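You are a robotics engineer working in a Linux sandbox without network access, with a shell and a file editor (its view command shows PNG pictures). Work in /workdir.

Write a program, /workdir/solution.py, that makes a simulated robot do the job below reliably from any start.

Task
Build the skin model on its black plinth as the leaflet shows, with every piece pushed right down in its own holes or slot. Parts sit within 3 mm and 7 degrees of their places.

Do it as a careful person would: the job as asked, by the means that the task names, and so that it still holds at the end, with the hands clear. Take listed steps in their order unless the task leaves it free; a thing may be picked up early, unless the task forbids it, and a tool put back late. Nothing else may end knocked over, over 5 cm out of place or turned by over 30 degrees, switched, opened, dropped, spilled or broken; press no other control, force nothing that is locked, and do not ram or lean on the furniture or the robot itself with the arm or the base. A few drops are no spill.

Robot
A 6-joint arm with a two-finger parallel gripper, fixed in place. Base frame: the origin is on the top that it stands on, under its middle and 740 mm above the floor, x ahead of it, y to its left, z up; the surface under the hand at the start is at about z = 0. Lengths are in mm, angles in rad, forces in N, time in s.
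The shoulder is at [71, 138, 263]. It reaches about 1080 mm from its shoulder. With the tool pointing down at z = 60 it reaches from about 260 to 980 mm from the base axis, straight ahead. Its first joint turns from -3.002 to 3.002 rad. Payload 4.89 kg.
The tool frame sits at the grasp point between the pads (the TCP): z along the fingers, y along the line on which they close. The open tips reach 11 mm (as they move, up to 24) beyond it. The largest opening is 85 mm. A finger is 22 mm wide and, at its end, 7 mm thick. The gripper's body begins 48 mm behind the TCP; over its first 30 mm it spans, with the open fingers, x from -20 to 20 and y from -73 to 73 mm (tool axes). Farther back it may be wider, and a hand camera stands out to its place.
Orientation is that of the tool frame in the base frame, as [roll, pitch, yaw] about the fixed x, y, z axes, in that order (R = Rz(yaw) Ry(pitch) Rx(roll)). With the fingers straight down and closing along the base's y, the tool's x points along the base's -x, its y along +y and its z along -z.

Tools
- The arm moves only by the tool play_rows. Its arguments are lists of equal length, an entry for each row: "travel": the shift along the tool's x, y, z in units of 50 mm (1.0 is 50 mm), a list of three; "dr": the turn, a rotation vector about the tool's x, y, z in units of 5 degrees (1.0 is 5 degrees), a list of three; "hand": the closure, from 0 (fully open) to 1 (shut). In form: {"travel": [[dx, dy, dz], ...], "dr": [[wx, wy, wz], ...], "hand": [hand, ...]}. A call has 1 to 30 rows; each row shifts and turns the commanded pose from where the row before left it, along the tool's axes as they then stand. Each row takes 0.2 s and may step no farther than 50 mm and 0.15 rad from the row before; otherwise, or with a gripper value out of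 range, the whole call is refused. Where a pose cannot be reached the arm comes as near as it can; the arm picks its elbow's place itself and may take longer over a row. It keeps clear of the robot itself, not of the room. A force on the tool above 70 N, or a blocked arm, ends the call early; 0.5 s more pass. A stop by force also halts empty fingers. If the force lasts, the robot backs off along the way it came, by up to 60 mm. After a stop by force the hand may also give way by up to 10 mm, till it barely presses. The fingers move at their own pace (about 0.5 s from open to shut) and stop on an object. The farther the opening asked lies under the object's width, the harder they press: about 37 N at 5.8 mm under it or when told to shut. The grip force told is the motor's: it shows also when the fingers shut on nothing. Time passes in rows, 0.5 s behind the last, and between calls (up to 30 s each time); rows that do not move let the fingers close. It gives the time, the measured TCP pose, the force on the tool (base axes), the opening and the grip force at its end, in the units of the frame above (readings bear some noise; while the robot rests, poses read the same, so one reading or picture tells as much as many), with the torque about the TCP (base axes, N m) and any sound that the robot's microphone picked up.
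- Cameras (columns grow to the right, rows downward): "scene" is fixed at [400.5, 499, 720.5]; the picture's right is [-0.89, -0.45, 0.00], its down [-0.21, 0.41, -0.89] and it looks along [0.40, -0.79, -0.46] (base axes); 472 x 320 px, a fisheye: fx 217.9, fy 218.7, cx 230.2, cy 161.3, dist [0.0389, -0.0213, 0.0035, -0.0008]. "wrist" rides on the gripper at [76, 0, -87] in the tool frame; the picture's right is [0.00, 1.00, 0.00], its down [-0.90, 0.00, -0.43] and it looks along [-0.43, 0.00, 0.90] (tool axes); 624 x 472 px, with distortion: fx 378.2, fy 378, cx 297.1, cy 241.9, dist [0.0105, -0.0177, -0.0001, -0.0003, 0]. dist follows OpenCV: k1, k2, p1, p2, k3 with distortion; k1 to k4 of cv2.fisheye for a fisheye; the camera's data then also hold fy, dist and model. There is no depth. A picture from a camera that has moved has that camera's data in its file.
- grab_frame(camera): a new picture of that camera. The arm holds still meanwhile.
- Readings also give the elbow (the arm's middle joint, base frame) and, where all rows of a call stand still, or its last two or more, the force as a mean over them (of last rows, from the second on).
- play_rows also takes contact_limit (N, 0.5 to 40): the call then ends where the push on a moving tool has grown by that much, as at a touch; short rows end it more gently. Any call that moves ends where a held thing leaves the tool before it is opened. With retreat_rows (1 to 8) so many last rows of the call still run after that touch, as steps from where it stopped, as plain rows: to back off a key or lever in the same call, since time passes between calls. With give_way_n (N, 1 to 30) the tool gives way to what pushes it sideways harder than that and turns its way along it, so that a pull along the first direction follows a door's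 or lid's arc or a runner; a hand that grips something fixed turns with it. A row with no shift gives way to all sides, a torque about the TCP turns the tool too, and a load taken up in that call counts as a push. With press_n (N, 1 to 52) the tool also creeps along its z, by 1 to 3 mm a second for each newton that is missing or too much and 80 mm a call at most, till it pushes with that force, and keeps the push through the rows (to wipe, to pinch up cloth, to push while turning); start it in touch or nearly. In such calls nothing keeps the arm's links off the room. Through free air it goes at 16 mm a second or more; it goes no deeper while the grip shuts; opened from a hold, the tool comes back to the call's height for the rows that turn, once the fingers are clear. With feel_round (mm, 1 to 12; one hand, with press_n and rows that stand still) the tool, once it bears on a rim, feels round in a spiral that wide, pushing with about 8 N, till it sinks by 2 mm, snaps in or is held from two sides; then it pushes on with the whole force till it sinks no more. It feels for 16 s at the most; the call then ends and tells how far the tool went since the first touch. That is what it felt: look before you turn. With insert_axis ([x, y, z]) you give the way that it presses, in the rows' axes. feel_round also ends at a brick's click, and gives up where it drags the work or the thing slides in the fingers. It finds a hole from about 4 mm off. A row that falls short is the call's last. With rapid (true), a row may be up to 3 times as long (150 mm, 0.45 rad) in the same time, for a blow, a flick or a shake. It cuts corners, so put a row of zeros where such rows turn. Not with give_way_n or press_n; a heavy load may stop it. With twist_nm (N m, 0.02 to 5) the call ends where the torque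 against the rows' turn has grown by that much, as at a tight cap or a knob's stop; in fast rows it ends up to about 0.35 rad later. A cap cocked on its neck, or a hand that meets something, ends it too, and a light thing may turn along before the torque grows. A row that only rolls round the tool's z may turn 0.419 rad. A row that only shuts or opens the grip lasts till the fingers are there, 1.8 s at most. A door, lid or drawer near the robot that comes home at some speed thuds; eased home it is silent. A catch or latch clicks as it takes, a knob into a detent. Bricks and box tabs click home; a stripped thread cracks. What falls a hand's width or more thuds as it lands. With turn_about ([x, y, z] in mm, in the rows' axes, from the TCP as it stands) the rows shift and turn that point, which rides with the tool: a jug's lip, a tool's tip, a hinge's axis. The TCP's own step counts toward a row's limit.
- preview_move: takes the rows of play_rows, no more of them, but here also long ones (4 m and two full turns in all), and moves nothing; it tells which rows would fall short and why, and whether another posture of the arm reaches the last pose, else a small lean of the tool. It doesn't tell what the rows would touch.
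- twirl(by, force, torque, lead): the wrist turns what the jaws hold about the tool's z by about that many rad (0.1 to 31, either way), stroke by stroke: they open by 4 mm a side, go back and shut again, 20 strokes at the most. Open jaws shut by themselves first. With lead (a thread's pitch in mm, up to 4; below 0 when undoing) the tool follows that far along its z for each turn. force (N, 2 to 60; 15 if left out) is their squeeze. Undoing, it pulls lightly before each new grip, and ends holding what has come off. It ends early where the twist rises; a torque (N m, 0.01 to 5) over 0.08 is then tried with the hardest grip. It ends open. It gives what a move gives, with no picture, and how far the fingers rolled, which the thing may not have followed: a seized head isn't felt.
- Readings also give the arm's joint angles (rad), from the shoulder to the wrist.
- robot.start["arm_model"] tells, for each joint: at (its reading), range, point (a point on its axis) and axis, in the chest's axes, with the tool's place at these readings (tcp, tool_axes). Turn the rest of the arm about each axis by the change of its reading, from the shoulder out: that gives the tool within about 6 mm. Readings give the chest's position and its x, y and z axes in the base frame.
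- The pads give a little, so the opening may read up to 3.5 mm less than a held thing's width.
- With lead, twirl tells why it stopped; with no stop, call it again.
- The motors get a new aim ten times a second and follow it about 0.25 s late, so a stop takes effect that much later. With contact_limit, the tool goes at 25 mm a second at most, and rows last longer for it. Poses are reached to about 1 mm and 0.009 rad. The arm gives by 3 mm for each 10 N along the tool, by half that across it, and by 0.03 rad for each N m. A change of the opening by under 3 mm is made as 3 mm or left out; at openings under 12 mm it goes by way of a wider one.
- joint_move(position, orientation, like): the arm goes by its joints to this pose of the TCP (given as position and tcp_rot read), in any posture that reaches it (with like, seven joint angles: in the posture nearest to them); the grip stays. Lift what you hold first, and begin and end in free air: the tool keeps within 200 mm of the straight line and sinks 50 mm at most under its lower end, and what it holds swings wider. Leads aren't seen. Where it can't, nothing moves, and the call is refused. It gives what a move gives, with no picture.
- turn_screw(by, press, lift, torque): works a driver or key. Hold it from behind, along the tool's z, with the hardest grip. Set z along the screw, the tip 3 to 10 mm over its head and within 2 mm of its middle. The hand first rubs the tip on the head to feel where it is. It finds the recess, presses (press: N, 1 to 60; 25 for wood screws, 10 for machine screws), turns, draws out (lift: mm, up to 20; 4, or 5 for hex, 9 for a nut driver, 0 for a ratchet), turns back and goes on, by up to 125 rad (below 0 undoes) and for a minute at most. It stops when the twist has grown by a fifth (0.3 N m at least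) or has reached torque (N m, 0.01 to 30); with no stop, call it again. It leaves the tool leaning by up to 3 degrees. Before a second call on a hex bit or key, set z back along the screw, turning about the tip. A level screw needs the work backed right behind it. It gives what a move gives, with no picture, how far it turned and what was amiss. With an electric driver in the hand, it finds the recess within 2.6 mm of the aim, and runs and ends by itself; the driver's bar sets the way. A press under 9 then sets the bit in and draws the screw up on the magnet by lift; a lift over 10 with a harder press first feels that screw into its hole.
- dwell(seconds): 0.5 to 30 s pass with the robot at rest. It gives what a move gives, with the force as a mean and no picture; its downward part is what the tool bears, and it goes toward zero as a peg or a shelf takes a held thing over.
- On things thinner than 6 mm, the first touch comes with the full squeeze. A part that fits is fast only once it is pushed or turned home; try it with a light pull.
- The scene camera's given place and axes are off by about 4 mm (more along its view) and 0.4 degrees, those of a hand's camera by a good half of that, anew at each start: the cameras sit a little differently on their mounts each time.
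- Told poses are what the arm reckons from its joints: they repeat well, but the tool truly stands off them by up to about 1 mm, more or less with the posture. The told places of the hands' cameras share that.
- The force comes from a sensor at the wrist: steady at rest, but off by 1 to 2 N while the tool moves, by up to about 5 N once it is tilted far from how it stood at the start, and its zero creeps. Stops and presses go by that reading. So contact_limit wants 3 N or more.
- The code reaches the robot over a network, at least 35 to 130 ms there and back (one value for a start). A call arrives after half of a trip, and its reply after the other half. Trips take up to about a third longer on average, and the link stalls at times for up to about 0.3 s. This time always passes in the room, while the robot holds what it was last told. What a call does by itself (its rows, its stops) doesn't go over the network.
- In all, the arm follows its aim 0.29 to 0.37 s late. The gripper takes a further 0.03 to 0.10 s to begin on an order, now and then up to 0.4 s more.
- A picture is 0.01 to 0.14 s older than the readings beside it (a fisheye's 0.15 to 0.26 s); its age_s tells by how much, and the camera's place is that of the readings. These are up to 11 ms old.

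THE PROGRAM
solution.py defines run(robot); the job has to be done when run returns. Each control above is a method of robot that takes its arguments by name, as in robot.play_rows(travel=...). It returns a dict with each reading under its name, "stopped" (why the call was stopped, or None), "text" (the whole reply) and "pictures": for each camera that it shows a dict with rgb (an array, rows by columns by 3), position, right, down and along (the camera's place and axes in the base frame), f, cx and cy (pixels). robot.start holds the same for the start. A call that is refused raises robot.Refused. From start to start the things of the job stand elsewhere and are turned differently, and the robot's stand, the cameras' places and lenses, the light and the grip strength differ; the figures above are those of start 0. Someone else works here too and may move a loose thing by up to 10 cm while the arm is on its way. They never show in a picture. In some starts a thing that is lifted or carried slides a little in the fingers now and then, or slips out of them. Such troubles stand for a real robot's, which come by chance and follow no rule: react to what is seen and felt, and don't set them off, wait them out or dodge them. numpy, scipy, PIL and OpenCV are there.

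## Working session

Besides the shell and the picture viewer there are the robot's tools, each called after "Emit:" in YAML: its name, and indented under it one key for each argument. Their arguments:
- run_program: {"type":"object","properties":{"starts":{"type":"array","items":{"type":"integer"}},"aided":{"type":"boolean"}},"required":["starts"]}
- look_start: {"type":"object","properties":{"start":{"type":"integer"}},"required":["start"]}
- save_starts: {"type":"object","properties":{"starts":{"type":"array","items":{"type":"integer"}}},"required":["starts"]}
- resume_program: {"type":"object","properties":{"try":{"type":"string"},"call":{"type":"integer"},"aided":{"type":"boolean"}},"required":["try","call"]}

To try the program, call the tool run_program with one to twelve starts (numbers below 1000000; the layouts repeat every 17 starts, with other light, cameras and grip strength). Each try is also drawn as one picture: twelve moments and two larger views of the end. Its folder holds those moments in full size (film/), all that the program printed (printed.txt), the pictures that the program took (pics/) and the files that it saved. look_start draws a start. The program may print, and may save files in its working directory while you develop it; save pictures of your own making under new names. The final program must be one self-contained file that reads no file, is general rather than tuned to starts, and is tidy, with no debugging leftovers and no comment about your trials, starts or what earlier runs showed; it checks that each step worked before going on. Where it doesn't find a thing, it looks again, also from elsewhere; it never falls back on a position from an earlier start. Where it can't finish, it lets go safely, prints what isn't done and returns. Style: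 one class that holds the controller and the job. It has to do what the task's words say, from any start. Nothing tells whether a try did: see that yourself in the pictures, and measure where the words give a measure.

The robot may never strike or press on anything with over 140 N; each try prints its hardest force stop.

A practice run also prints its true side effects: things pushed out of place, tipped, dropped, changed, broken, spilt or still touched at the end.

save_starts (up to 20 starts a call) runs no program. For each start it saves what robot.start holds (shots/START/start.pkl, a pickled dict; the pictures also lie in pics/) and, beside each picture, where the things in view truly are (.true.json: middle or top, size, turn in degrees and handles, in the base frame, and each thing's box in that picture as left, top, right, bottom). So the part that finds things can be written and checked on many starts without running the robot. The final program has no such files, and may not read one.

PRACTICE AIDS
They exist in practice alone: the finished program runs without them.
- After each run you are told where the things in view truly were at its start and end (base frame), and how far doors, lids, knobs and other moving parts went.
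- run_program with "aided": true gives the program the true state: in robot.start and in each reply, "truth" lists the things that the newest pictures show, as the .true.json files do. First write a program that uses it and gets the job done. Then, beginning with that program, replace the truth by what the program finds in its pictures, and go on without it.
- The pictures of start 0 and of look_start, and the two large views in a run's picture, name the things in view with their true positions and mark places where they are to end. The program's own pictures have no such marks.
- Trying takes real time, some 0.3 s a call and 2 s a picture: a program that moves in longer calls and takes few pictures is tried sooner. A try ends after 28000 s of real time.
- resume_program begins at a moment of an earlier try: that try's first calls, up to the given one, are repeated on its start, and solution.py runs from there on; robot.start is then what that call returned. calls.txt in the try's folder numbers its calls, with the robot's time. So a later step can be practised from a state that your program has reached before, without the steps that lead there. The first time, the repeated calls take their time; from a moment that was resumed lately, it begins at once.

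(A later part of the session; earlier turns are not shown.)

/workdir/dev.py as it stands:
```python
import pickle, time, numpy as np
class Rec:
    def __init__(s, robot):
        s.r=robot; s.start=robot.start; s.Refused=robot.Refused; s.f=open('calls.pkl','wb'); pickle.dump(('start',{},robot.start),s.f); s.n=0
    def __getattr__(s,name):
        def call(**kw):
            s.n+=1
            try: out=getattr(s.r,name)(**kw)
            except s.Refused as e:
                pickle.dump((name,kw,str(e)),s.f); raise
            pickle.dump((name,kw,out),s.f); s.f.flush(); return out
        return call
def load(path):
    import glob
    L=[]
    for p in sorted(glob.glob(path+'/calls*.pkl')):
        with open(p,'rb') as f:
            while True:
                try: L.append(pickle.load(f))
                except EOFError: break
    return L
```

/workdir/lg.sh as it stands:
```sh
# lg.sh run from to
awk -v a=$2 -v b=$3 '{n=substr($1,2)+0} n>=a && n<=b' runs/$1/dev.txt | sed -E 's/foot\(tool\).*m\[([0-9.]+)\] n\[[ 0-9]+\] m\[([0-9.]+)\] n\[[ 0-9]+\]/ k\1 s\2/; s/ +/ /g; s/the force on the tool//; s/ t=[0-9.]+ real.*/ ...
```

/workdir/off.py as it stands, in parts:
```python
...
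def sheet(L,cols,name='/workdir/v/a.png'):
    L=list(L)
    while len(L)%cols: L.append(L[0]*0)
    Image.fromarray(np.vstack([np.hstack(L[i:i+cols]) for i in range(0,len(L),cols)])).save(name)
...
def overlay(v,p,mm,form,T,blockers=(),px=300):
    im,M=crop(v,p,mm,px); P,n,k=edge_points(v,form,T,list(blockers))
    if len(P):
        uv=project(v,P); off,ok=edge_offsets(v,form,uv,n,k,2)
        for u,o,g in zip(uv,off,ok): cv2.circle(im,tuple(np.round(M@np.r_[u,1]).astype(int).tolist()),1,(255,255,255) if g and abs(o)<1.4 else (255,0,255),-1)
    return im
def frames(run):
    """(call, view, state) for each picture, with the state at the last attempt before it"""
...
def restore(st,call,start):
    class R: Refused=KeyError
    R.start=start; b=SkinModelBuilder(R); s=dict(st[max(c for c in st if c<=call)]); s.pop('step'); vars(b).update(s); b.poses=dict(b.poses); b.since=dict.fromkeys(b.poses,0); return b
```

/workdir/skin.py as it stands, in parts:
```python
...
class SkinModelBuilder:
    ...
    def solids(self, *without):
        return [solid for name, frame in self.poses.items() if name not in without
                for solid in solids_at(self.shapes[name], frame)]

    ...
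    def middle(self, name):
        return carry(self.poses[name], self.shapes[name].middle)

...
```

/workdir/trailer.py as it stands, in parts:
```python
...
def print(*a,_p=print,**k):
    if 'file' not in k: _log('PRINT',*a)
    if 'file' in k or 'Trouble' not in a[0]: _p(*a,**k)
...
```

```bash
cd /workdir && sh lg.sh 025_start1003 0 365 190 | grep -v "settle\|weigh"
```

```text
[15] search parts tray True [770.1 173.3 17.8] yaw 44.0 tilt 0.0 best 0.52 (3s)
[15] calibrate d[ 0.41 1.53 -3.79] r[ 0.03 -0.09 0.34] 
[15] search plinth True [613.6 28.9 49.2] yaw -48.2 tilt 0.0 best 0.79 
[15] calibrate d[ 3.15 1.8 -0.35] r[ 0.14 -0.17 0.19] 
[15] search layer tray True [ 355.3 -238.7 6.5] yaw 44.7 tilt 0.0 best 0.85 (4s)
[15] calibrate d[1.73 0.67 1.31] r[ 0.13 -0.03 0.17] 
[15] search leaflet True [388.7 209. 131.6] yaw 38.3 tilt 0.2 best 0.95 
[15] calibrate d[0.46 1.4 1.24] r[0.17 0.06 0.22] 
[19] confirm leaflet True v8 [388.7 209. 132.4] yaw 38.3 tilt 0.1 d[-0.05 0.3 0.22] r[0.06 0.03 0.02] m[0.91 0.52 0.98 0.88] n[ 75 108 59 69] 
[19] leaflet_aside span [-0.42 3.14] d[58. 0. -0.] r[-0. 0. 0.] 
[23] confirm leaflet True v10 [389.1 209.1 132.5] yaw 38.2 tilt 0.1 d[ 0.4 -0.2 0.13] r[-0.03 0. -0.01] m[0.63 0.65 0.51 0.86] n[108 100 109 74] 
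[34] confirm leaflet True v12 [434.2 243.2 133.1] yaw 37.6 tilt 0.1 d[-2.28 -1.31 0.8 ] r[-0.17 0.26 -0.39] m[0.78 0.62] n[ 65 120] 
[46] search fat layer True [ 299.7 -179.7 19.3] yaw 44.7 tilt 0.0 best 0.81 
[46] search dermis layer True [ 357.8 -238.1 24.2] yaw 44.9 tilt 0.0 best 0.84 
[46] search epidermis layer True [ 416.2 -296.4 11.4] yaw 45.0 tilt 0.0 best 0.84 (3s)
[46] search layer tray True [ 358.3 -237.5 6.2] yaw -135.0 tilt 0.1 best 0.75 
[46] calibrate d[0.74 0.54 0.69] r[0.04 0.14 0.04] (5s)
[54] search parts tray True [770.1 176.1 17.4] yaw 45.1 tilt 0.0 best 0.63 
[54] search fat tab True [698.1 149.1 22.6] yaw 45.3 tilt 1.0 best 0.88 (7s)
[54] search dermis tab True [789.7 241.1 22.1] yaw 45.6 tilt 0.5 best 0.95 (8s)
[54] search epidermis tab True [744.1 194.8 22.5] yaw 45.6 tilt 1.3 best 0.91 (8s)
[54] search third hair True [717. 229.3 54.7] yaw 45.1 tilt 0.2 best 0.92 
[54] search second hair True [667.8 179.4 55.1] yaw 45.1 tilt 0.2 best 0.87 
[54] search first hair True [692.5 204.2 54.7] yaw 45.1 tilt 0.9 best 0.87 
[54] search sweat gland True [820. 103.8 23.7] yaw 150.6 tilt 0.0 best 0.98 (3s)
[54] search nerve ending True [717.2 293.5 19.4] yaw -120.8 tilt 0.0 best 0.92 (4s)
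[54] search oil gland True [833. 186.6 34.3] yaw 0.0 tilt 180.0 best 0.79 (5s)
[54] search mole True [748.7 87.2 16.9] yaw 59.7 tilt 0.0 best 0.98 (4s)
[54] search vein True [857.8 246.5 16.2] yaw 128.4 tilt 9.9 best 0.74 (5s)
[54] search artery True [779. 286.5 18.6] yaw 165.7 tilt 0.0 best 0.95 (4s)
[58] confirm plinth True v24 [615.3 30.8 49.1] yaw -47.7 tilt 0.0 d[ 0.45 -0. -0.1 ] r[-0. -0. 0.1] m[0.74 0.97] n[251 232] 
[62] confirm fat layer True v26 [ 299.7 -179.3 19.3] yaw 44.8 tilt 0.0 d[ 0.16 0.11 -0.19] r[-0.05 -0.05 -0.05] m[0.95 0.94 0.92 0.8 ] n[152 147 90 121] 
[65] confirm fat layer True v27 [ 299.8 -179.2 19.3] yaw 44.8 tilt 0.0 d[ 0.15 0.01 -0.03] r[ 0. -0. -0.06] m[0.9 0.91 0.77 0.95] n[135 90 121 152] 
[68] lower left 0.3 F [ 0.4 -0.2 0.1] 
[69] grasp fat layer gap 55.9 lean 20 cost 3.8 tool [-25.6 0. 37.9] yaw 180.0 tilt 160.0 (10s)
[75] check_hold fat layer -> v28 gap 55.9 k 0.66 s 0.75 
[75] confirm plinth True v28 [615.5 30.9 48.9] yaw -47.6 tilt 0.0 d[ 0.11 0.21 -0.2 ] r[0.01 0. 0.06] m[0.96] n[133] 
[80] rows {'contact_limit': 14.0} z 103.1 F [0.7, -0.7, -2.0] gap 55.9 | row 13:  changed b [ -0.7 -0.7 -39. ]
[80] lower left 49.5 F [ 0.7 -0.7 -2. ] (5s)
[81] rows {'press_n': 12, 'feel_round': 4} z 52.7 F [5.5, 2.4, 4.6] gap 55.9 | [ -8.6 -6.9 -50.4]
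[88] check_hold fat layer -> v29 gap 55.9 k 0.67 s 0.77 
[88] confirm plinth False v29 [615.5 30.9 48.9] yaw -47.6 tilt 0.0 d[-0. -0. -0.] r[-0. -0. -0.] m[0.38] n[116] 
[92] confirm plinth True v31 [611.6 26.4 49.5] yaw -47.0 tilt 0.0 d[ 0.63 -5.9 0.54] r[-0.01 -0. 0.63] m[0.12 0.61] n[ 27 110] 
[94] check_hold fat layer -> v32 gap 55.9 k 0.70 s 0.76 
[94] confirm plinth False v32 [611.6 26.4 49.5] yaw -47.0 tilt 0.0 d[0. 0. 0.] r[-0. 0. -0.] m[0.44] n[110] 
[99] rows {'contact_limit': 14.0} z 132.7 F [0.0, -0.2, -2.3] gap 55.9 | row 6:  changed by [ 0.5 -0.6 -9.3]
[99] lower left 78.6 F [ 0. -0.2 -2.3] 
[100] rows {'press_n': 12, 'feel_round': 4} z 126.7 F [5.4, -5.2, 4.7] gap 55.9 | [ 3.4 -2. -6. ]
[107] check_hold fat layer -> v33 gap 55.9 k 0.04 s 0.05 
[107] confirm plinth False v33 [611.6 26.4 49.5] yaw -47.0 tilt 0.0 d[0. 0. 0.] r[-0. 0. -0.] m[0.33] n[134] 
[111] confirm plinth False v35 [611.6 26.4 49.5] yaw -47.0 tilt 0.0 d[0. 0. 0.] r[-0. 0. -0.] m[0.16 0.23] n[ 28 106] 
[117] search plinth False best 0.34 
[122] search plinth False best 0.15 
[128] search plinth False best 0.19 
[134] search plinth False best 0.43 
[140] search plinth False best 0.15 
[146] search plinth False best 0.45 
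[152] search plinth False best 0.40 
[158] search plinth True [661.6 -29.8 49.3] yaw -43.9 tilt 0.0 best 0.53 
[162] confirm plinth False v61 [661.6 -29.8 49.3] yaw -43.9 tilt 0.0 d[-0. 0. 0.] r[ 0. -0. 0.] m[0.03 0.16] n[ 30 122] 
[168] search plinth False best 0.17 
[173] search plinth False best 0.16 
[180] search plinth False best 0.26 
[186] search plinth False best 0.28 
[192] search plinth True [604.3 25.7 49.3] yaw -43.7 tilt 0.0 best 0.52 
[196] confirm plinth False v78 [604.3 25.7 49.3] yaw -43.7 tilt 0.0 d[0. 0. 0.] r[-0. 0. 0.] m[0.32 0.25] n[ 28 115] 
[202] search plinth False best 0.29 
[207] search plinth False best 0.16 
[213] search plinth False best 0.19 
[219] search plinth False best 0.44 
[220] rows {} z 288.9 F [-0.4, 0.3, -0.5] gap 72.3 | row 16:  passed it [-279. 254.6 4.2]
[221] rows {} z 264.3 F [-1.1, 0.9, 0.8] gap 0.0 | row 7:  passed its [ -1.1 -1.3 -24.6]
[221] PRINT Trouble: the fat layer slipped out of the fingers.
[228] search fat layer False best 0.50 (4s)
[233] search fat layer False best 0.35 (4s)
[239] search fat layer True [634.5 238.8 31.6] yaw 24.7 tilt 172.6 best 0.96 (5s)
[243] confirm fat layer True v101 [634.3 239. 31.6] yaw 24.7 tilt 172.6 d[-0.1 -0.18 0.04] r[0.35 0.04 0. ] m[0.94 0.97 0.91 0.98] n[147 121 120 85] 
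[246] confirm fat layer True v102 [634.2 239.2 31.5] yaw 24.7 tilt 172.5 d[-0.03 -0.1 0.07] r[0.72 0.04 0.03] m[0.96 0.98 0.94 0.9 ] n[104 121 145 120] 
[250] lower left 0.1 F [ 0. -0.1 0.1] 
[251] grasp fat layer gap 55.9 lean 13 cost 13.1 tool [-34.6 -0. -10.8] yaw 0.0 tilt 20.0 (11s)
[258] check_hold fat layer -> v103 gap 55.9 k 0.40 s 1.00 
[261] rows {'contact_limit': 3.5} z 93.0 F [-0.4, -0.3, 0.9] gap 55.9 | row 4:  changed by [ 0.1 0.4 -6. ]
[261] lower left 6.2 F [-0.4 -0.3 0.9] 
[263] release fat layer d[ -75.91 -334.52 113.63] r[-70.08 -68.56 -70.29] (4s)
[267] confirm fat layer True v105 [ 344.1 -136.9 128.8] yaw 62.6 tilt 90.0 d[-2.69 -0.54 1.27] r[-0.48 -0.17 -0.01] m[0.73 0.87] n[140 150] 
[270] confirm fat layer True v106 [ 344.2 -137.1 129. ] yaw 102.0 tilt 90.0 d[ 0.16 0.13 -0.09] r[-0.44 -0.01 -0.02] m[0.99 0.89 0.71] n[ 42 140 140] 
[273] rows {'contact_limit': 5.0} z 115.8 F [-0.1, 0.2, 0.4] gap 72.0 | row 7: the arm was blocked (forearm on [ 2.7 0.2 -3.7]
[273] lower left 26.5 F [-0.1 0.2 0.4] (4s)
[281] confirm fat layer True v109 [ 344.2 -136.9 129.2] yaw 119.7 tilt 90.0 d[ 0.2 -0.12 0.18] r[ 0.16 0. -0.03] m[0.93 0.88 0.87 0.96] n[155 157 90 42] 
[281] confirm dermis layer True v109 [ 357.9 -237.4 24.1] yaw 44.8 tilt 0.0 d[ 0.3 0.33 -0.25] r[ 0.02 -0.04 -0.09] m[0.92 0.78 0.89 0.83 0.94 0.87] n[170 190 140 147 183 144] 
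[281] confirm epidermis layer True v109 [ 416.5 -296.1 11.3] yaw 44.9 tilt 0.0 d[0.11 0.11 0.05] r[ 0.03 -0.02 -0.13] m[0.93 0. 0.95 0.87 0.91 0.9 ] n[150 0 142 151 168 129] 
[281] PRINT Trouble: the fingers missed the fat layer.
[285] confirm fat layer True v111 [ 344.3 -136.9 129.2] yaw 107.2 tilt 90.0 d[-0. 0.01 0.01] r[ 0.04 -0.01 0. ] m[0.87 0.95 0.96 0.86 0.92] n[130 87 42 90 155] 
[289] confirm fat layer True v112 [ 343.4 -137.6 128.7] yaw 42.4 tilt 90.8 d[-0.27 -0.02 -1.09] r[ 0.27 -0.76 0.08] m[0.77] n[151] 
[292] lower left 0.5 F [0. 0.4 0.1] 
[293] grasp fat layer gap 55.9 lean 61 cost 4.6 tool [-29.3 0. 28.7] yaw -0.0 tilt 150.0 (12s)
[300] check_hold fat layer -> v113 gap 55.9 k 0.07 s 0.34 
[300] confirm plinth False v113 [604.3 25.7 49.3] yaw -43.7 tilt 0.0 d[0. 0. 0.] r[-0. 0. 0.] m[0.] n[0] 
[304] confirm plinth True v115 [605.6 24.4 49.5] yaw -43.9 tilt 0.0 d[1.88 0.01 0.15] r[ 0. -0.01 -0.22] m[0. 0.96] n[ 0 16] 
[306] check_hold fat layer -> v116 gap 55.9 k 0.06 s 0.22 
[306] confirm plinth False v116 [605.6 24.4 49.5] yaw -43.9 tilt 0.0 d[ 0. -0. -0.] r[-0. 0. -0.] m[0.] n[0] 
[310] rows {'contact_limit': 14.0} z 125.8 F [0.9, -1.2, -1.8] gap 55.9 | row 5:  changed by [ 0.1 -0.5 -6.8]
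[310] lower left 81.0 F [ 0.9 -1.2 -1.8] 
[311] rows {'press_n': 12, 'feel_round': 4} z 126.4 F [-1.8, -2.9, 7.4] gap 55.9 | [-1. 4.7 0.6]
[318] check_hold fat layer -> v117 gap 55.9 k 0.00 s 0.20 
[318] confirm plinth False v117 [605.6 24.4 49.5] yaw -43.9 tilt 0.0 d[ 0. -0. -0.] r[-0. 0. -0.] m[0.] n[0] 
[322] confirm plinth True v119 [605.6 24.6 49.5] yaw -43.8 tilt 0.0 d[-0.18 0.12 0. ] r[0. 0. 0.04] m[0. 0.91] n[ 0 18] 
[324] check_hold fat layer -> v120 gap 55.9 k 0.07 s 0.31 
[324] confirm plinth False v120 [605.6 24.6 49.5] yaw -43.8 tilt 0.0 d[-0. 0. 0.] r[ 0. 0. -0.] m[0.] n[0] 
[330] rows {'contact_limit': 14.0} z 127.4 F [0.1, -0.7, -2.1] gap 55.9 | row 5:  changed by [ 0.7 -0.8 -5.9]
[330] lower left 82.6 F [ 0.1 -0.7 -2.1] 
[331] rows {'press_n': 12, 'feel_round': 4} z 126.4 F [1.9, -1.8, 6.2] gap 55.9 | [ 2.4 2.9 -1. ]
[338] check_hold fat layer -> v121 gap 55.9 k 0.07 s 0.15 
[338] confirm plinth False v121 [605.6 24.6 49.5] yaw -43.8 tilt 0.0 d[-0. 0. 0.] r[ 0. 0. -0.] m[0.] n[0] 
[342] confirm plinth True v123 [605.5 24.6 49.5] yaw -43.8 tilt 0.0 d[-0.01 -0.07 -0. ] r[-0. -0. 0.04] m[0. 0.94] n[ 0 17] 
[344] check_hold fat layer -> v124 gap 55.9 k 0.06 s 0.17 
[344] confirm plinth False v124 [605.5 24.6 49.5] yaw -43.8 tilt 0.0 d[ 0. -0. -0.] r[-0. -0. -0.] m[0.] n[0] 
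[347] rows {'contact_limit': 14.0} z 127.5 F [0.7, -1.2, -1.5] gap 55.9 | row 4:  changed by [ 0.2 0.2 -4.9]
[347] lower left 82.7 F [ 0.7 -1.2 -1.5] 
[348] rows {'press_n': 12, 'feel_round': 4} z 127.0 F [2.8, -3.4, 6.2] gap 56.4 | [ 1.7 3.2 -0.5]
[353] PRINT Trouble: the fat layer does not go into its place.
[356] check_hold fat layer -> v125 gap 56.4 k 0.00 s 0.17 
[359] rows {'contact_limit': 3.5} z 110.3 F [0.4, -1.2, -1.0] gap 55.9 | row 2:  changed by [ 0. 0.1 -0.4]
[359] lower left 13.6 F [ 0.4 -1.2 -1. ] 
[361] release fat layer d[ -86.51 -308.22 120.87] r[ 99.92 -42.62 99.97] (3s)
[365] confirm fat layer False v127 [ 344.3 -137.9 138.9] yaw 34.7 tilt 89.9 d[-0. 0. -0.] r[ 0. -0. -0.] m[0.07 0.07] n[140 150] 
```

View /workdir/runs/025_start1003/film.png

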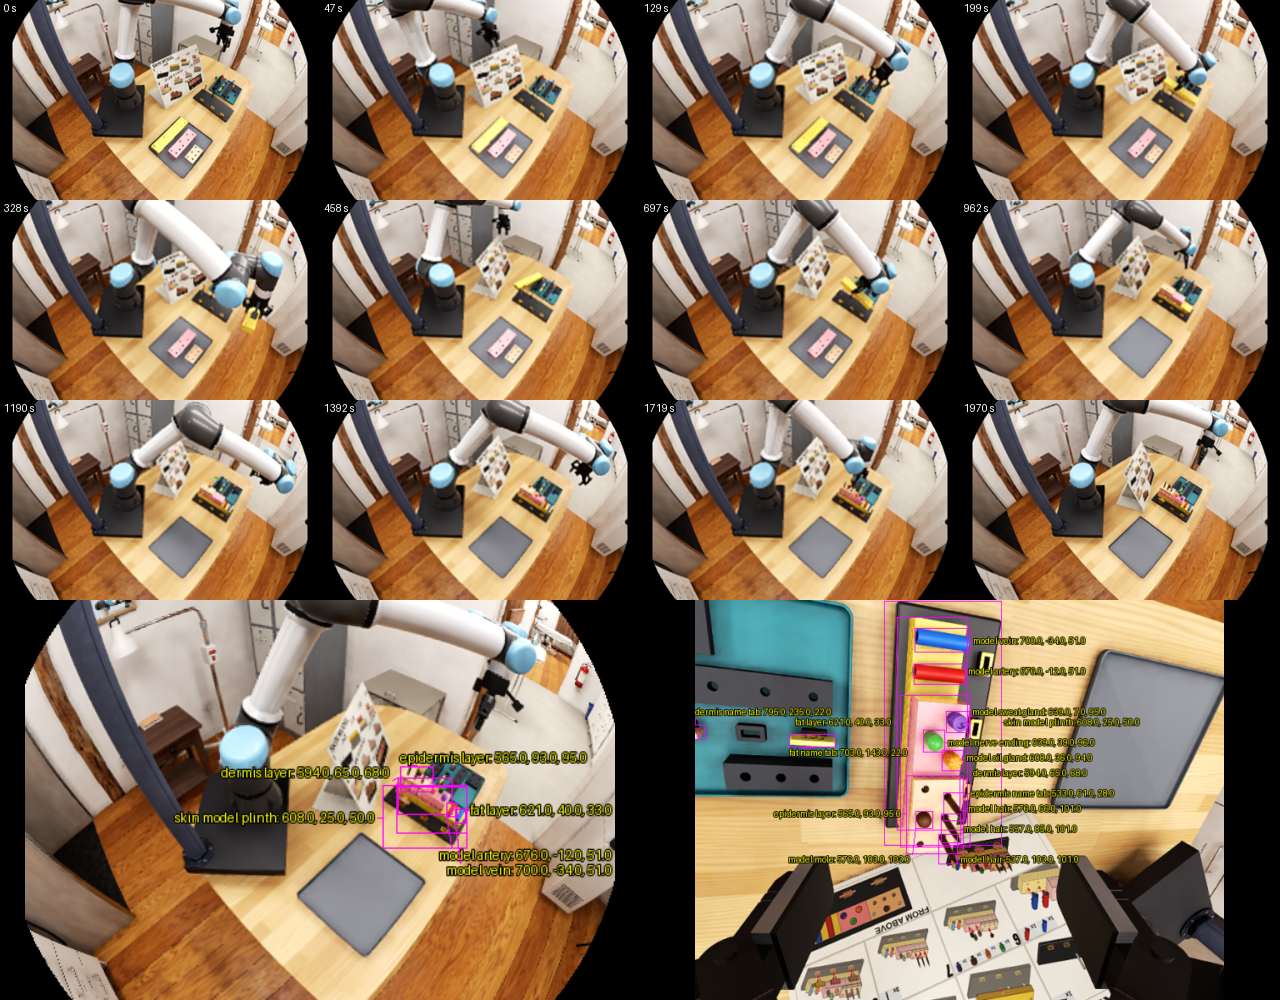

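```bash
cd /workdir && sh lg.sh 025_start1003 365 470 170 | grep -v "settle\|weigh" | head -40; echo ...; sh lg.sh 025_start1003 880 925 190 | grep -v "weigh"; sh lg.sh 025_start1003 966 999 150 | head -20
```

```text
[365] confirm fat layer False v127 [ 344.3 -137.9 138.9] yaw 34.7 tilt 89.9 d[-0. 0. -0.] r[ 0. -0. -0.] m[0.07 0.07] n[140 150] 
[372] search fat layer True [317.1 -35.2 25.8] yaw 86.3 tilt 5.2 best 0.92 (4s)
[376] confirm fat layer True v132 [317.2 -35. 25.5] yaw 86.2 tilt 5.4 d[ 0.17 -0.13 -0.34] r[-0.1 0.13 -0.08] m[0.96 0.96 0.92 0.87] n[138 120 121 88] 
[379] confirm fat layer True v133 [317.2 -35. 25.1] yaw 86.2 tilt 5.5 d[ 0.01 0.04 -0.35] r[-0.12 0. -0.04] m[0.93 0.95 0.97 0.92] n[159 138 120 121] 
[384] lower left 0.6 F [-0.2 -0.5 1.1] 
[385] grasp fat layer gap 55.9 lean 27 cost 8.6 tool [-54.2 0. 39.9] yaw -0.0 tilt 150.0 (12s)
[392] check_hold fat layer -> v134 gap 55.9 k 0.52 s 0.80 
[392] confirm plinth True v134 [605.8 25.1 49.2] yaw -43.8 tilt 0.0 d[-0.17 0.52 -0.33] r[ 0.01 0.01 -0.03] m[0.97] n[167] 
[398] lower left 2.4 F [-3.7 -1.4 4.4] (8s)
[399] rows {'press_n': 20} z 54.8 F [2.5, 0.2, 2.8] gap 55.9 | [ 0.3 0.3 -3. ]
[402] release fat layer d[ 0.54 0.52 -3.69] r[ 0.56 0.68 -0.07] (4s)
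[406] confirm fat layer True v136 [620.3 40.1 32.2] yaw -43.5 tilt 0.0 d[-0.47 -0.56 3.2 ] r[-0.57 -0.69 0.36] m[0.96 0.95] n[133 135] 
[406] confirm plinth True v136 [606.6 25.9 48.9] yaw -43.7 tilt 0.0 d[-0.28 0.48 -0.31] r[0.01 0.01 0.19] m[0.95 0.7 ] n[273 218] 
[406] height_over_seat fat layer 0.1 v136 m [np.float64(0.97), np.float64(0.97), np.float64(0.97)] n 268 mid [ 0.1 -1.3 0.1]
[410] confirm dermis layer True v138 [ 359. -238.3 24.3] yaw 43.8 tilt 0.0 d[ 0.1 -1.42 0.22] r[-0. 0.01 -1.07] m[0.92 0.85] n[192 194] 
[413] confirm dermis layer True v139 [ 358.7 -238.2 23.8] yaw 43.8 tilt 0.0 d[-0.14 0.33 -0.49] r[-0. 0. 0.03] m[0.78 0.91 0.78] n[237 192 194] 
[419] lower left 0.1 F [-0.2 0.3 0.3] 
[420] grasp dermis layer gap 55.9 lean 10 cost 1.3 tool [-20. 0. 38.5] yaw 180.0 tilt 170.0 (11s)
[426] check_hold dermis layer -> v140 gap 55.9 k 0.67 s 0.73 
[426] confirm plinth True v140 [607.4 26.1 48.9] yaw -43.7 tilt 0.0 d[0.45 0.71 0.06] r[ 0. -0. -0.02] m[0.94] n[112] 
[432] lower left 2.1 F [-2.3 -1. 7.9] (6s)
[433] rows {'press_n': 20} z 86.2 F [-5.4, -0.1, 16.9] gap 55.9 | [0.1 0. 0. ]
[436] release dermis layer d[ 0.14 -1.09 0.15] r[-0.21 -0.18 0.06] 
[440] confirm dermis layer True v142 [594.5 67.1 67.5] yaw -43.7 tilt 0.0 d[-0.33 0.78 -0.04] r[ 0.2 0.17 -0.09] m[0.87 0.83] n[182 178] 
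[440] confirm plinth True v142 [606.7 26.1 49.1] yaw -43.6 tilt 0.0 d[-0.85 0.76 0.15] r[0. 0.01 0.02] m[0.94 0.67] n[211 194] 
[440] height_over_seat dermis layer -0.1 v142 m [np.float64(0.86), np.float64(0.86), np.float64(0.85)] n 355 mid [ 0.4 0.1 -0.1]
[444] confirm epidermis layer True v144 [ 416.2 -296.1 10.8] yaw 44.7 tilt 0.0 d[-0.21 0.25 -0.5 ] r[ 0. -0. -0.25] m[0.86 0.85 0.82 0.83] n[174 176 120 178] 
[447] confirm epidermis layer True v145 [ 416.2 -296.2 10.9] yaw 44.7 tilt 0.0 d[-0.03 -0.1 0.03] r[-0. 0. 0.02] m[0.76 0.86 0.87 0.88] n[213 120 174 176] 
[451] rows {'contact_limit': 5.0} z 26.8 F [0.0, -0.4, 0.8] gap 61.6 | row 8:  changed by [ 0.4 0.2 -29.5]
[451] lower left 0.6 F [ 0. -0.4 0.8] 
[452] grasp epidermis layer gap 55.9 lean 10 cost 4.9 tool [ 1.7 0. 22.3] yaw 180.0 tilt 170.0 (12s)
[458] check_hold epidermis layer -> v146 gap 55.9 k 0.81 s 0.83 
[458] confirm plinth True v146 [607.2 26.1 49.3] yaw -43.8 tilt 0.0 d[0.45 0.31 0.19] r[-0. -0.01 -0.14] m[0.97] n[127] 
[462] rows {'contact_limit': 14.0} z 120.8 F [-0.4, -0.5, 1.3] gap 55.9 | row 5:  changed by [ 0. -0.7 -7.3]
[462] lower left 11.2 F [-0.4 -0.5 1.3] (3s)
[463] rows {'press_n': 12, 'feel_round': 4} z 111.5 F [-0.1, -0.4, 1.3] gap 55.9 | row 5: it sank and bears again, or is h [-0.6 0.3 -9.3]
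[465] rows {'press_n': 20} z 110.9 F [-5.1, 0.1, 18.3] gap 55.9 | [ 0.1 0. -0.5]
[468] release epidermis layer d[ 0.18 -0.7 -0.71] r[-0.49 0. 0.05] 
...
[880] confirm epidermis tab True v248 [742.2 192.6 20.8] yaw 41.2 tilt 5.9 d[-3.33 -1.4 -0.6 ] r[-2.71 3.43 -3.26] m[0.42 0.27 0.55 0.62] n[82 33 81 62] 
[882] settle [-0.42 -0.15 0.59] [ 0.14 -0.1 -0.11] 
[884] lower left -0.6 F [0.1 0. 0.9] 
[885] grasp epidermis tab gap 47.3 lean 9 cost 2.1 tool [ 0. 7.2 39.2] yaw 90.0 tilt 170.0 (9s)
[891] check_hold epidermis tab -> v249 gap 47.3 k 0.50 s 0.55 
[891] confirm plinth True v249 [606.7 24.8 48.9] yaw -43.4 tilt 0.0 d[-0.64 0.11 0.05] r[-0.15 0.09 -0.3 ] m[0.89] n[251] 
[895] settle [ 0.35 -0.19 -0.78] [ 0.02 -0.07 -0.1 ] (4s)
[897] rows {'contact_limit': 6.0} z 67.4 F [-0.3, -0.5, 0.8] gap 46.3 | row 4:  changed by [-0.2 0.2 -5.1]
[897] lower left 13.1 F [-0.3 -0.5 0.8] 
[898] rows {'press_n': 12, 'feel_round': 4} z 53.2 F [-0.8, -0.6, 1.2] gap 46.0 | row 5: it sank and bears again, or is h [ 3.6 4.9 -14.2]
[900] rows {'press_n': 20} z 53.0 F [-5.4, 0.1, 19.5] gap 46.0 | [ 0.1 -0.2 -0.2]
[903] release epidermis tab d[ 0.4 -7.52 -2.81] r[-1.95 -0.37 -0.02] (4s)
[907] confirm epidermis tab True v251 [524.1 52. 30.7] yaw 137.1 tilt 2.6 d[ 1.07 -0.77 -1.92] r[ 0.74 -1.91 0.43] m[0.68 0.56] n[62 58] 
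[907] confirm plinth True v251 [606.7 24.9 48.9] yaw -43.5 tilt 0.0 d[-0.08 0.07 -0.04] r[-0. 0.01 -0.07] m[0.93 0.95] n[207 153] 
[907] height_over_seat epidermis tab inf v251 m [np.float64(0.34), np.float64(0.63), np.float64(0.63)] n 123 mid [-0.6 7.8 -4.7]
[910] confirm epidermis tab False v252 [524.1 52. 30.7] yaw 137.1 tilt 2.6 d[-0. -0. -0.] r[ 0. -0. 0.] m[0.45] n[74] 
[910] PRINT Trouble: the epidermis tab does not lie as it seemed to.
[914] confirm epidermis tab True v254 [524.1 52.1 30.8] yaw 136.1 tilt 2.3 d[-0.24 -0.34 0.06] r[-0.61 0.91 -0.98] m[0.69 0.55 0.19 0.57] n[62 58 72 58] 
[914] confirm plinth True v254 [606.8 24.7 49. ] yaw -43.5 tilt 0.0 d[ 0.14 -0.09 0.16] r[-0. -0. -0.] m[0.91 0.93] n[202 154] 
[914] height_over_seat epidermis tab inf v254 m [np.float64(0.37), np.float64(0.63), np.float64(0.63)] n 125 mid [-0.8 8. -4.8]
[917] confirm epidermis tab False v255 [524.1 52.1 30.8] yaw 136.1 tilt 2.3 d[-0. 0. -0.] r[-0. 0. 0.] m[0.47] n[74] 
[917] PRINT Trouble: the epidermis tab does not lie as it seemed to.
[921] confirm epidermis tab True v257 [524.2 52.3 30.6] yaw 135.8 tilt 2.2 d[-0.09 -0.25 -0.19] r[-0.26 0.62 -0.2 ] m[0.68 0.53 0.17 0.21 0.68] n[60 58 72 72 60] 
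[921] confirm plinth True v257 [606.7 25. 48.9] yaw -43.5 tilt 0.0 d[-0.24 0.19 -0.14] r[0. 0. 0.01] m[0.91 0.94] n[204 154] 
[921] height_over_seat epidermis tab inf v257 m [np.float64(0.24), np.float64(0.63), np.float64(0.61)] n 123 mid [-0.7 8.1 -4.8]
[924] confirm epidermis tab False v258 [524.2 52.3 30.6] yaw 135.8 tilt 2.2 d[ 0. -0. -0.] r[-0. -0. 0.] m[0.46] n[75] 
[924] PRINT Trouble: the epidermis tab does not lie as it seemed to.
[966] confirm epidermis tab False v276 [524.2 52.1 30.6] yaw 135.8 tilt 1.7 d[-0. 0. 0.] r[-0. 0. -0.] m[0.46] n[75] 
[966] PRINT Trouble: the epidermis tab does not lie as it seemed to.
[966] PRINT Trouble: the epidermis tab could not be put in.
[970] confirm leaflet False v278 [433.7 243.5 133. ] yaw 37.8 tilt 0.0 d[-0. -0. 0.] r[-0. -0. 0.] m[0.02 0.06] n[85 95] 
[977] search leaflet True [349.6 331.6 132.7] yaw 68.5 tilt 0.0 best 0.56 
[981] confirm leaflet True v283 [347.6 331.5 132.4] yaw 68.5 tilt 0.1 d[-0.74 2.03 -0.34] r[ 0.1 -0.02 0.09] m[0.45 0.59 0.93 0.15] n[92 95 88 53] 
[992] confirm leaflet True v285 [388.3 209.4 132.6] yaw 68.4 tilt 0.0 d[-0. 1.3 0.97] r[-0.09 0.05 0.03] m[0.87 0.67] n[ 63 130] 
[995] PRINT Not done: epidermis tab, dermis tab, fat tab.
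[995] END real 2390 cpu 132 {'play_rows': 2039, 'grab_frame': 167} robot 1970.1 02:26:26
[995] RSS 517
```

```bash
cd /workdir && rm -f v/a.png; cat > t63.py <<'E'
from off import *
V,st,s0=frames('025_start1003'); out=[]
for c in (75,88,107,219,300,318):
    v=[v for v in V if v.call<=c][-1]; out.append(cv2.resize(v.rgb[::-1,::-1],None,fx=.7,fy=.7))
sheet(out,3)
E
python3 t63.py; grep -h -A1 "check_hold" runs/02[045]_*/dev.txt | grep "confirm" | awk '{k=$3" "$4; if($3=="plinth")k="plinth"; f=($0~/False/); n[k]++; m[k]+=f} END{for(k in n)print k,n[k],m[k]}'; grep -A1 "check_hold" runs/02[045]_*/dev.txt | grep "confirm.*False" | grep -v 1003 | sed -E 's/runs.//; s/.dev.txt//; s/yaw.*m\[/m[/' | cut -c1-120
```

```text
epidermis layer 82 5
plinth 122 11
fat layer 38 0
dermis layer 57 2
020_start40-[68] confirm plinth False v24 [567.3   5.2  49. ] m[0.] n[0] 
020_start40-[74] confirm plinth False v27 [567.5   5.5  49.5] m[0.] n[0] 
020_start49-[331] confirm epidermis layer False v79 [575.3  71.   94.9] m[0.] n[0] 
020_start49-[338] confirm epidermis layer False v82 [575.5  71.1  95.1] m[0.] n[0] 
020_start49-[349] confirm epidermis layer False v83 [575.5  71.1  95.1] m[0.] n[0] 
020_start49-[356] confirm epidermis layer False v86 [575.3  71.2  95.3] m[0.] n[0] 
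025_start1009-[427] confirm epidermis layer False v92 [638.2 -34.   95.4] m[0.22] n[150] 
```

View /workdir/v/a.png

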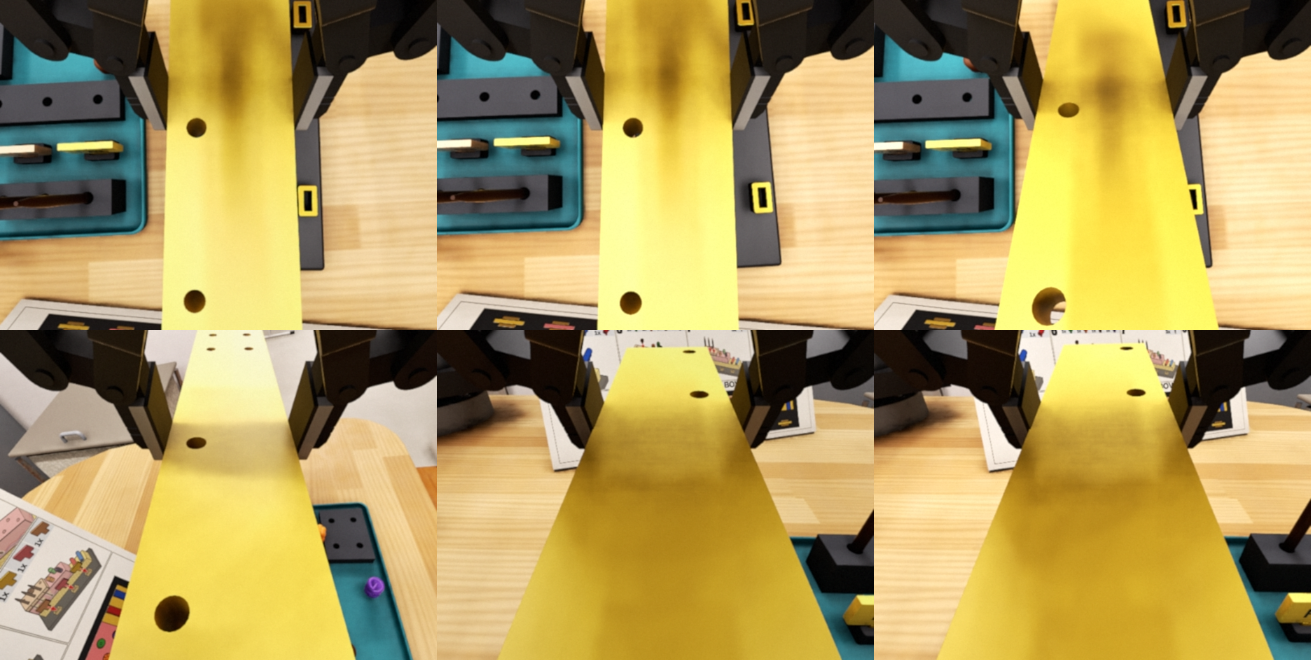

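```bash
cd /workdir && rm -f v/a.png; sh lg.sh 025_start1003 872 880 190; cat > t63.py <<'E'
from off import *
V,st,s0=frames('025_start1003'); out=[]; n='epidermis tab'
for c,k in ((880,(877,)),(910,(911,))):
    b=restore(st,k[0],s0); form=b.shapes[n]
    for v in [v for v in V if v.call<=c][-3:]: out.append(overlay(v,b.middle(n),90,form,b.poses[n],b.solids(n),400))
sheet(out,3)
E
python3 t63.py
```

```text
[873] confirm third hair True v245 [576. 64.7 100.1] yaw 76.2 tilt 1.7 d[0.62 1.72 4.31] r[ 1.36 -0.59 -0. ] m[0.99 0.97] n[37 43] 
[873] confirm epidermis layer True v245 [564.9 92.6 94.6] yaw -42.9 tilt 0.0 d[ 1.54 -1.49 0.25] r[0. 0. 0.55] m[0.87 0.88] n[132 119] 
[873] height_over_seat third hair -0.4 v245 m [np.float64(0.97), np.float64(0.97), np.float64(0.98)] n 80 mid [ 1.5 0. -0.4]
[877] confirm epidermis tab True v247 [743.4 194.5 21.4] yaw 44.2 tilt 5.8 d[-1. 2.46 -0.92] r[ 6.85 1.08 -1.4 ] m[0.53 0.66 0.26 0.93 0.55] n[61 57 33 48 82] 
[880] confirm epidermis tab True v248 [742.2 192.6 20.8] yaw 41.2 tilt 5.9 d[-3.33 -1.4 -0.6 ] r[-2.71 3.43 -3.26] m[0.42 0.27 0.55 0.62] n[82 33 81 62] 
```

View /workdir/v/a.png

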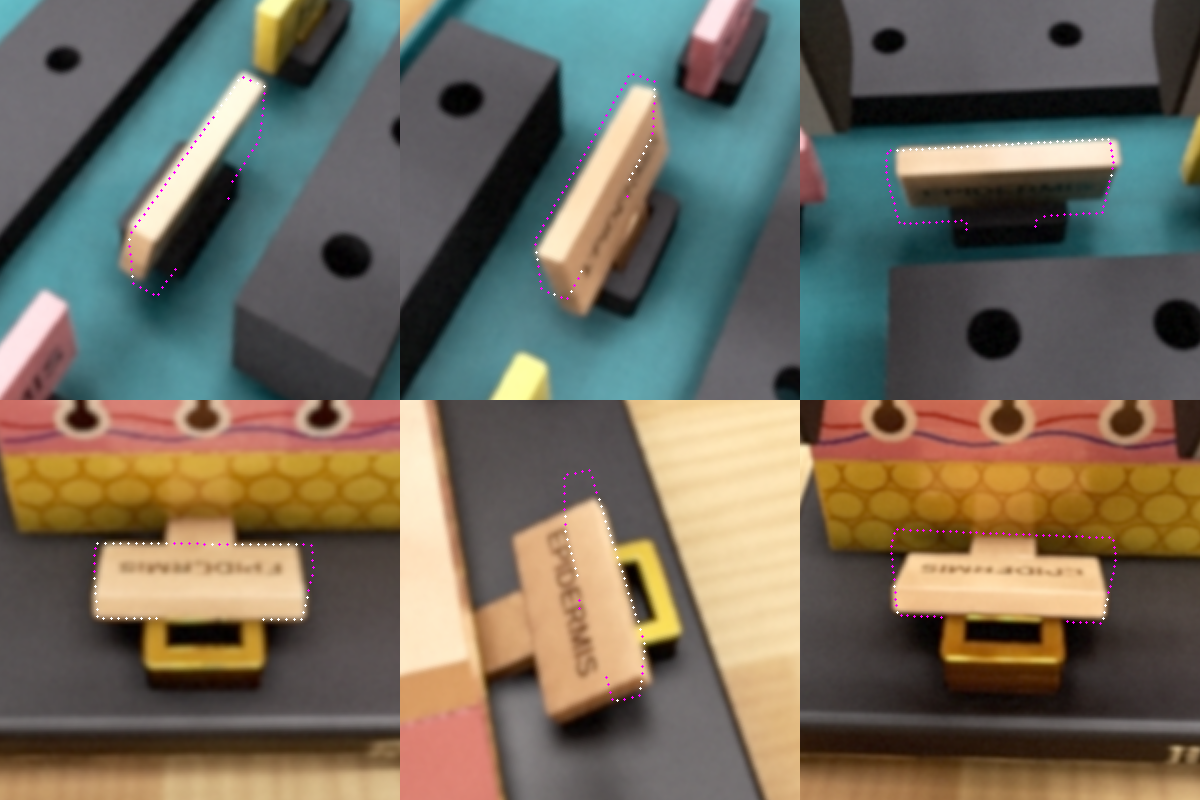

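```bash
cd /workdir && cat > t64.py <<'E'
import re,glob,numpy as np,collections
D=collections.defaultdict(list)
for f in glob.glob('runs/02[045]_*/dev.txt'):
    for l in open(f):
        m=re.match(r'\[(\d+)\] confirm (.*?) True v\d+ .* m\[([^\]]*)\] n\[([^\]]*)\]',l)
        if m:
            a=np.array(m.group(3).split(),float); n=np.array(m.group(4).split(),float)
            if n.sum(): D[m.group(2).replace('first ','').replace('second ','').replace('third ','')].append((a@n/n.sum(),f[5:-8],m.group(1)))
for k,v in D.items():
    x=np.array([a for a,_,_ in v]); print(k,len(x),np.percentile(x,[1,5,20,50]).round(2),[(round(a,2),r[4:]+':'+c) for a,r,c in sorted(v)[:6]] if k=='plinth' else '')
E
python3 t64.py; for s in 1008:305 1009:381 1010:158; do sh lg.sh 025_start${s%:*} $((${s#*:}-4)) $((${s#*:}+8)) 200 | grep confirm; done
```

```text
leaflet 59 [0.55 0.58 0.7  0.76] 
plinth 280 [0.61 0.71 0.8  0.88] [(np.float64(0.51), 'start1003:92'), (np.float64(0.53), 'start56:1153'), (np.float64(0.58), 'start45:881'), (np.float64(0.62), 'start43:541'), (np.float64(0.65), 'start61:689'), (np.float64(0.65), 'start1008:526')]
fat layer 166 [0.73 0.83 0.91 0.95] 
parts tray 6 [0.57 0.58 0.62 0.67] 
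dermis layer 183 [0.67 0.75 0.82 0.87] 
epidermis layer 234 [0.71 0.76 0.81 0.85] 
artery 71 [0.74 0.79 0.85 0.9 ] 
vein 70 [0.48 0.55 0.86 0.93] 
mole 75 [0.65 0.72 0.86 0.96] 
oil gland 66 [0.66 0.7  0.77 0.82] 
nerve ending 67 [0.71 0.75 0.8  0.88] 
sweat gland 61 [0.57 0.67 0.8  0.87] 
hair 188 [0.43 0.73 0.8  0.87] 
epidermis tab 65 [0.37 0.39 0.73 0.88] 
dermis tab 64 [0.61 0.81 0.88 0.94] 
fat tab 71 [0.57 0.62 0.78 0.9 ] 
[302] confirm sweat gland True v70 [ 518.3 -208.3 22.9] yaw -90.7 tilt 0.0 d[ 0.24 -0.13 -0.79] r[ 0. -0. 0.] m[0.82 0.88 0.74 0.96 0.83] n[41 39 52 41 51] 
[305] confirm sweat gland True v71 [ 518.2 -210.4 27.9] yaw -90.7 tilt 0.0 d[ 2.07 -0.03 5.06] r[0. 0. 0.] m[0.94] n[46] 
[309] confirm sweat gland True v73 [ 518. -208.2 23.8] yaw -90.7 tilt 2.3 d[-1.5 -0.44 -4.09] r[-0.68 -2.19 0. ] m[0.89 0.86 0.85] n[40 40 45] 
[312] confirm sweat gland True v74 [ 518. -208.2 23.8] yaw -90.7 tilt 2.5 d[ 0.06 -0.02 -0.08] r[ 0.1 -0.2 -0. ] m[0.9 0.83 0.86 0.89] n[45 45 40 40] 
[378] confirm first hair True v86 [683.3 212.2 57.7] yaw 42.3 tilt 0.1 d[0.27 0.24 0.35] r[ 0.07 -0.23 -0. ] m[0.94 0.9 0.93 0.86 0.95] n[55 49 76 73 74] 
[381] confirm first hair True v87 [682.4 210.1 57.8] yaw 42.3 tilt 4.7 d[ 2.08 -1.16 0.31] r[-0.23 -4.55 -0. ] m[0.46 0.92 0.85 0.94] n[55 76 73 74] 
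[385] confirm first hair True v89 [684. 211.7 61.6] yaw 42.3 tilt 0.5 d[-1.33 0.16 3.79] r[ 0.09 4.26 -0. ] m[0.73 0.8 0.78] n[53 59 61] 
[388] confirm first hair True v90 [684. 211.8 62.3] yaw 42.3 tilt 0.3 d[-0.4 0.02 0.62] r[-0.04 0.46 0. ] m[0.76 0.76 0.74 0.84] n[57 60 53 59] 
[155] confirm artery True v44 [736.1 318.1 14.5] yaw 123.5 tilt 0.0 d[-0.07 -0.03 1.23] r[ 0. -0. 0.44] m[0.82 0.69 0.93 0.77] n[83 87 29 39] 
[158] confirm artery True v45 [735.5 319.1 14.5] yaw 123.5 tilt 8.4 d[ 3.24 -0.05 0.16] r[ 0.17 -8.39 -0.02] m[0.67 0.84 0.69 0.92] n[94 83 86 29] 
[162] confirm artery True v47 [735.4 319.3 14.5] yaw 123.4 tilt 10.4 d[0.75 0.03 0. ] r[ 0.22 -2.04 -0.1 ] m[0.77 0.71 0.67 0.83 0.7 ] n[83 80 94 83 86] 
[165] confirm artery True v48 [735.5 319.1 14.4] yaw 123.2 tilt 9.0 d[-0.59 0.07 -0.1 ] r[ 0.22 1.49 -0.24] m[0.97 0.67 0.82 0.71] n[65 94 83 80] 
```

```bash
cd /workdir && ls && wc -l src/*.py && cat ed.py && cat mkdev.sh
```

```text
__pycache__
c1.py
cal3.npy
cases.pkl
cmp.py
dev.py
ed.py
explore.py
h1.py
holds.pkl
hook.py
hookdrop.py
lay.py
lg.sh
m1.py
m2.py
m3.py
m4.py
m5.py
m6.py
mk.py
mkdev.sh
mkhook.py
mkres.py
mont.py
o36.txt
o36_after.txt
o36_before.txt
o45a.txt
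o45b.txt
o46a.txt
o50.txt
off.py
ov.sh
p20.py
p21.py
p22.py
p23.py
p24.py
p25.py
pics
runs
shots
skin.py
sol_013.py
solution.py
src
src_019
src_024
start0
t1.py
t10.py
t11.py
t12.py
t13.py
t14.py
t15.py
t16.py
t17.py
t18.py
t19.py
t2.py
t20.py
t21.py
t22.py
t23.py
t24.py
t25.py
t26.py
t27.py
t28.py
t29.py
t3.py
t30.py
t31.py
t32.py
t33.py
t34.py
t35.py
t36.py
t37.py
t38.py
t39.py
t4.py
t40.py
t41.py
t42.py
t43.py
t44.py
t45.py
t46.py
t47.py
t48.py
t49.py
t5.py
t50.py
t51.py
t52.py
t53.py
t54.py
t55.py
t56.py
t57.py
t58.py
t59.py
t6.py
t60.py
t61.py
t62.py
t63.py
t64.py
t7.py
t8.py
t9.py
trailer.py
v
vis0.py
   93 src/a_geometry.py
  275 src/b_shapes.py
   93 src/c_arm.py
  292 src/d_vision.py
  239 src/e_planning.py
  730 src/f_job.py
 1722 total
def rep(path,a,b,n=1):
    s=open('/workdir/src/'+path).read(); assert s.count(a)>=1,(path,a); assert n!=1 or s.count(a)==1,('many',path,a); open('/workdir/src/'+path,'w').write(s.replace(a,b))
def block(path,start,end,new):
    s=open('/workdir/src/'+path).read(); i=s.index(start); j=s.index(end,i+len(start)) if end else len(s); open('/workdir/src/'+path,'w').write(s[:i]+new+s[j:])
cd /workdir; cat src/[a-z]_*.py > skin.py; cat skin.py trailer.py > solution.py; python3 -c "import solution" ; wc -l skin.py
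```

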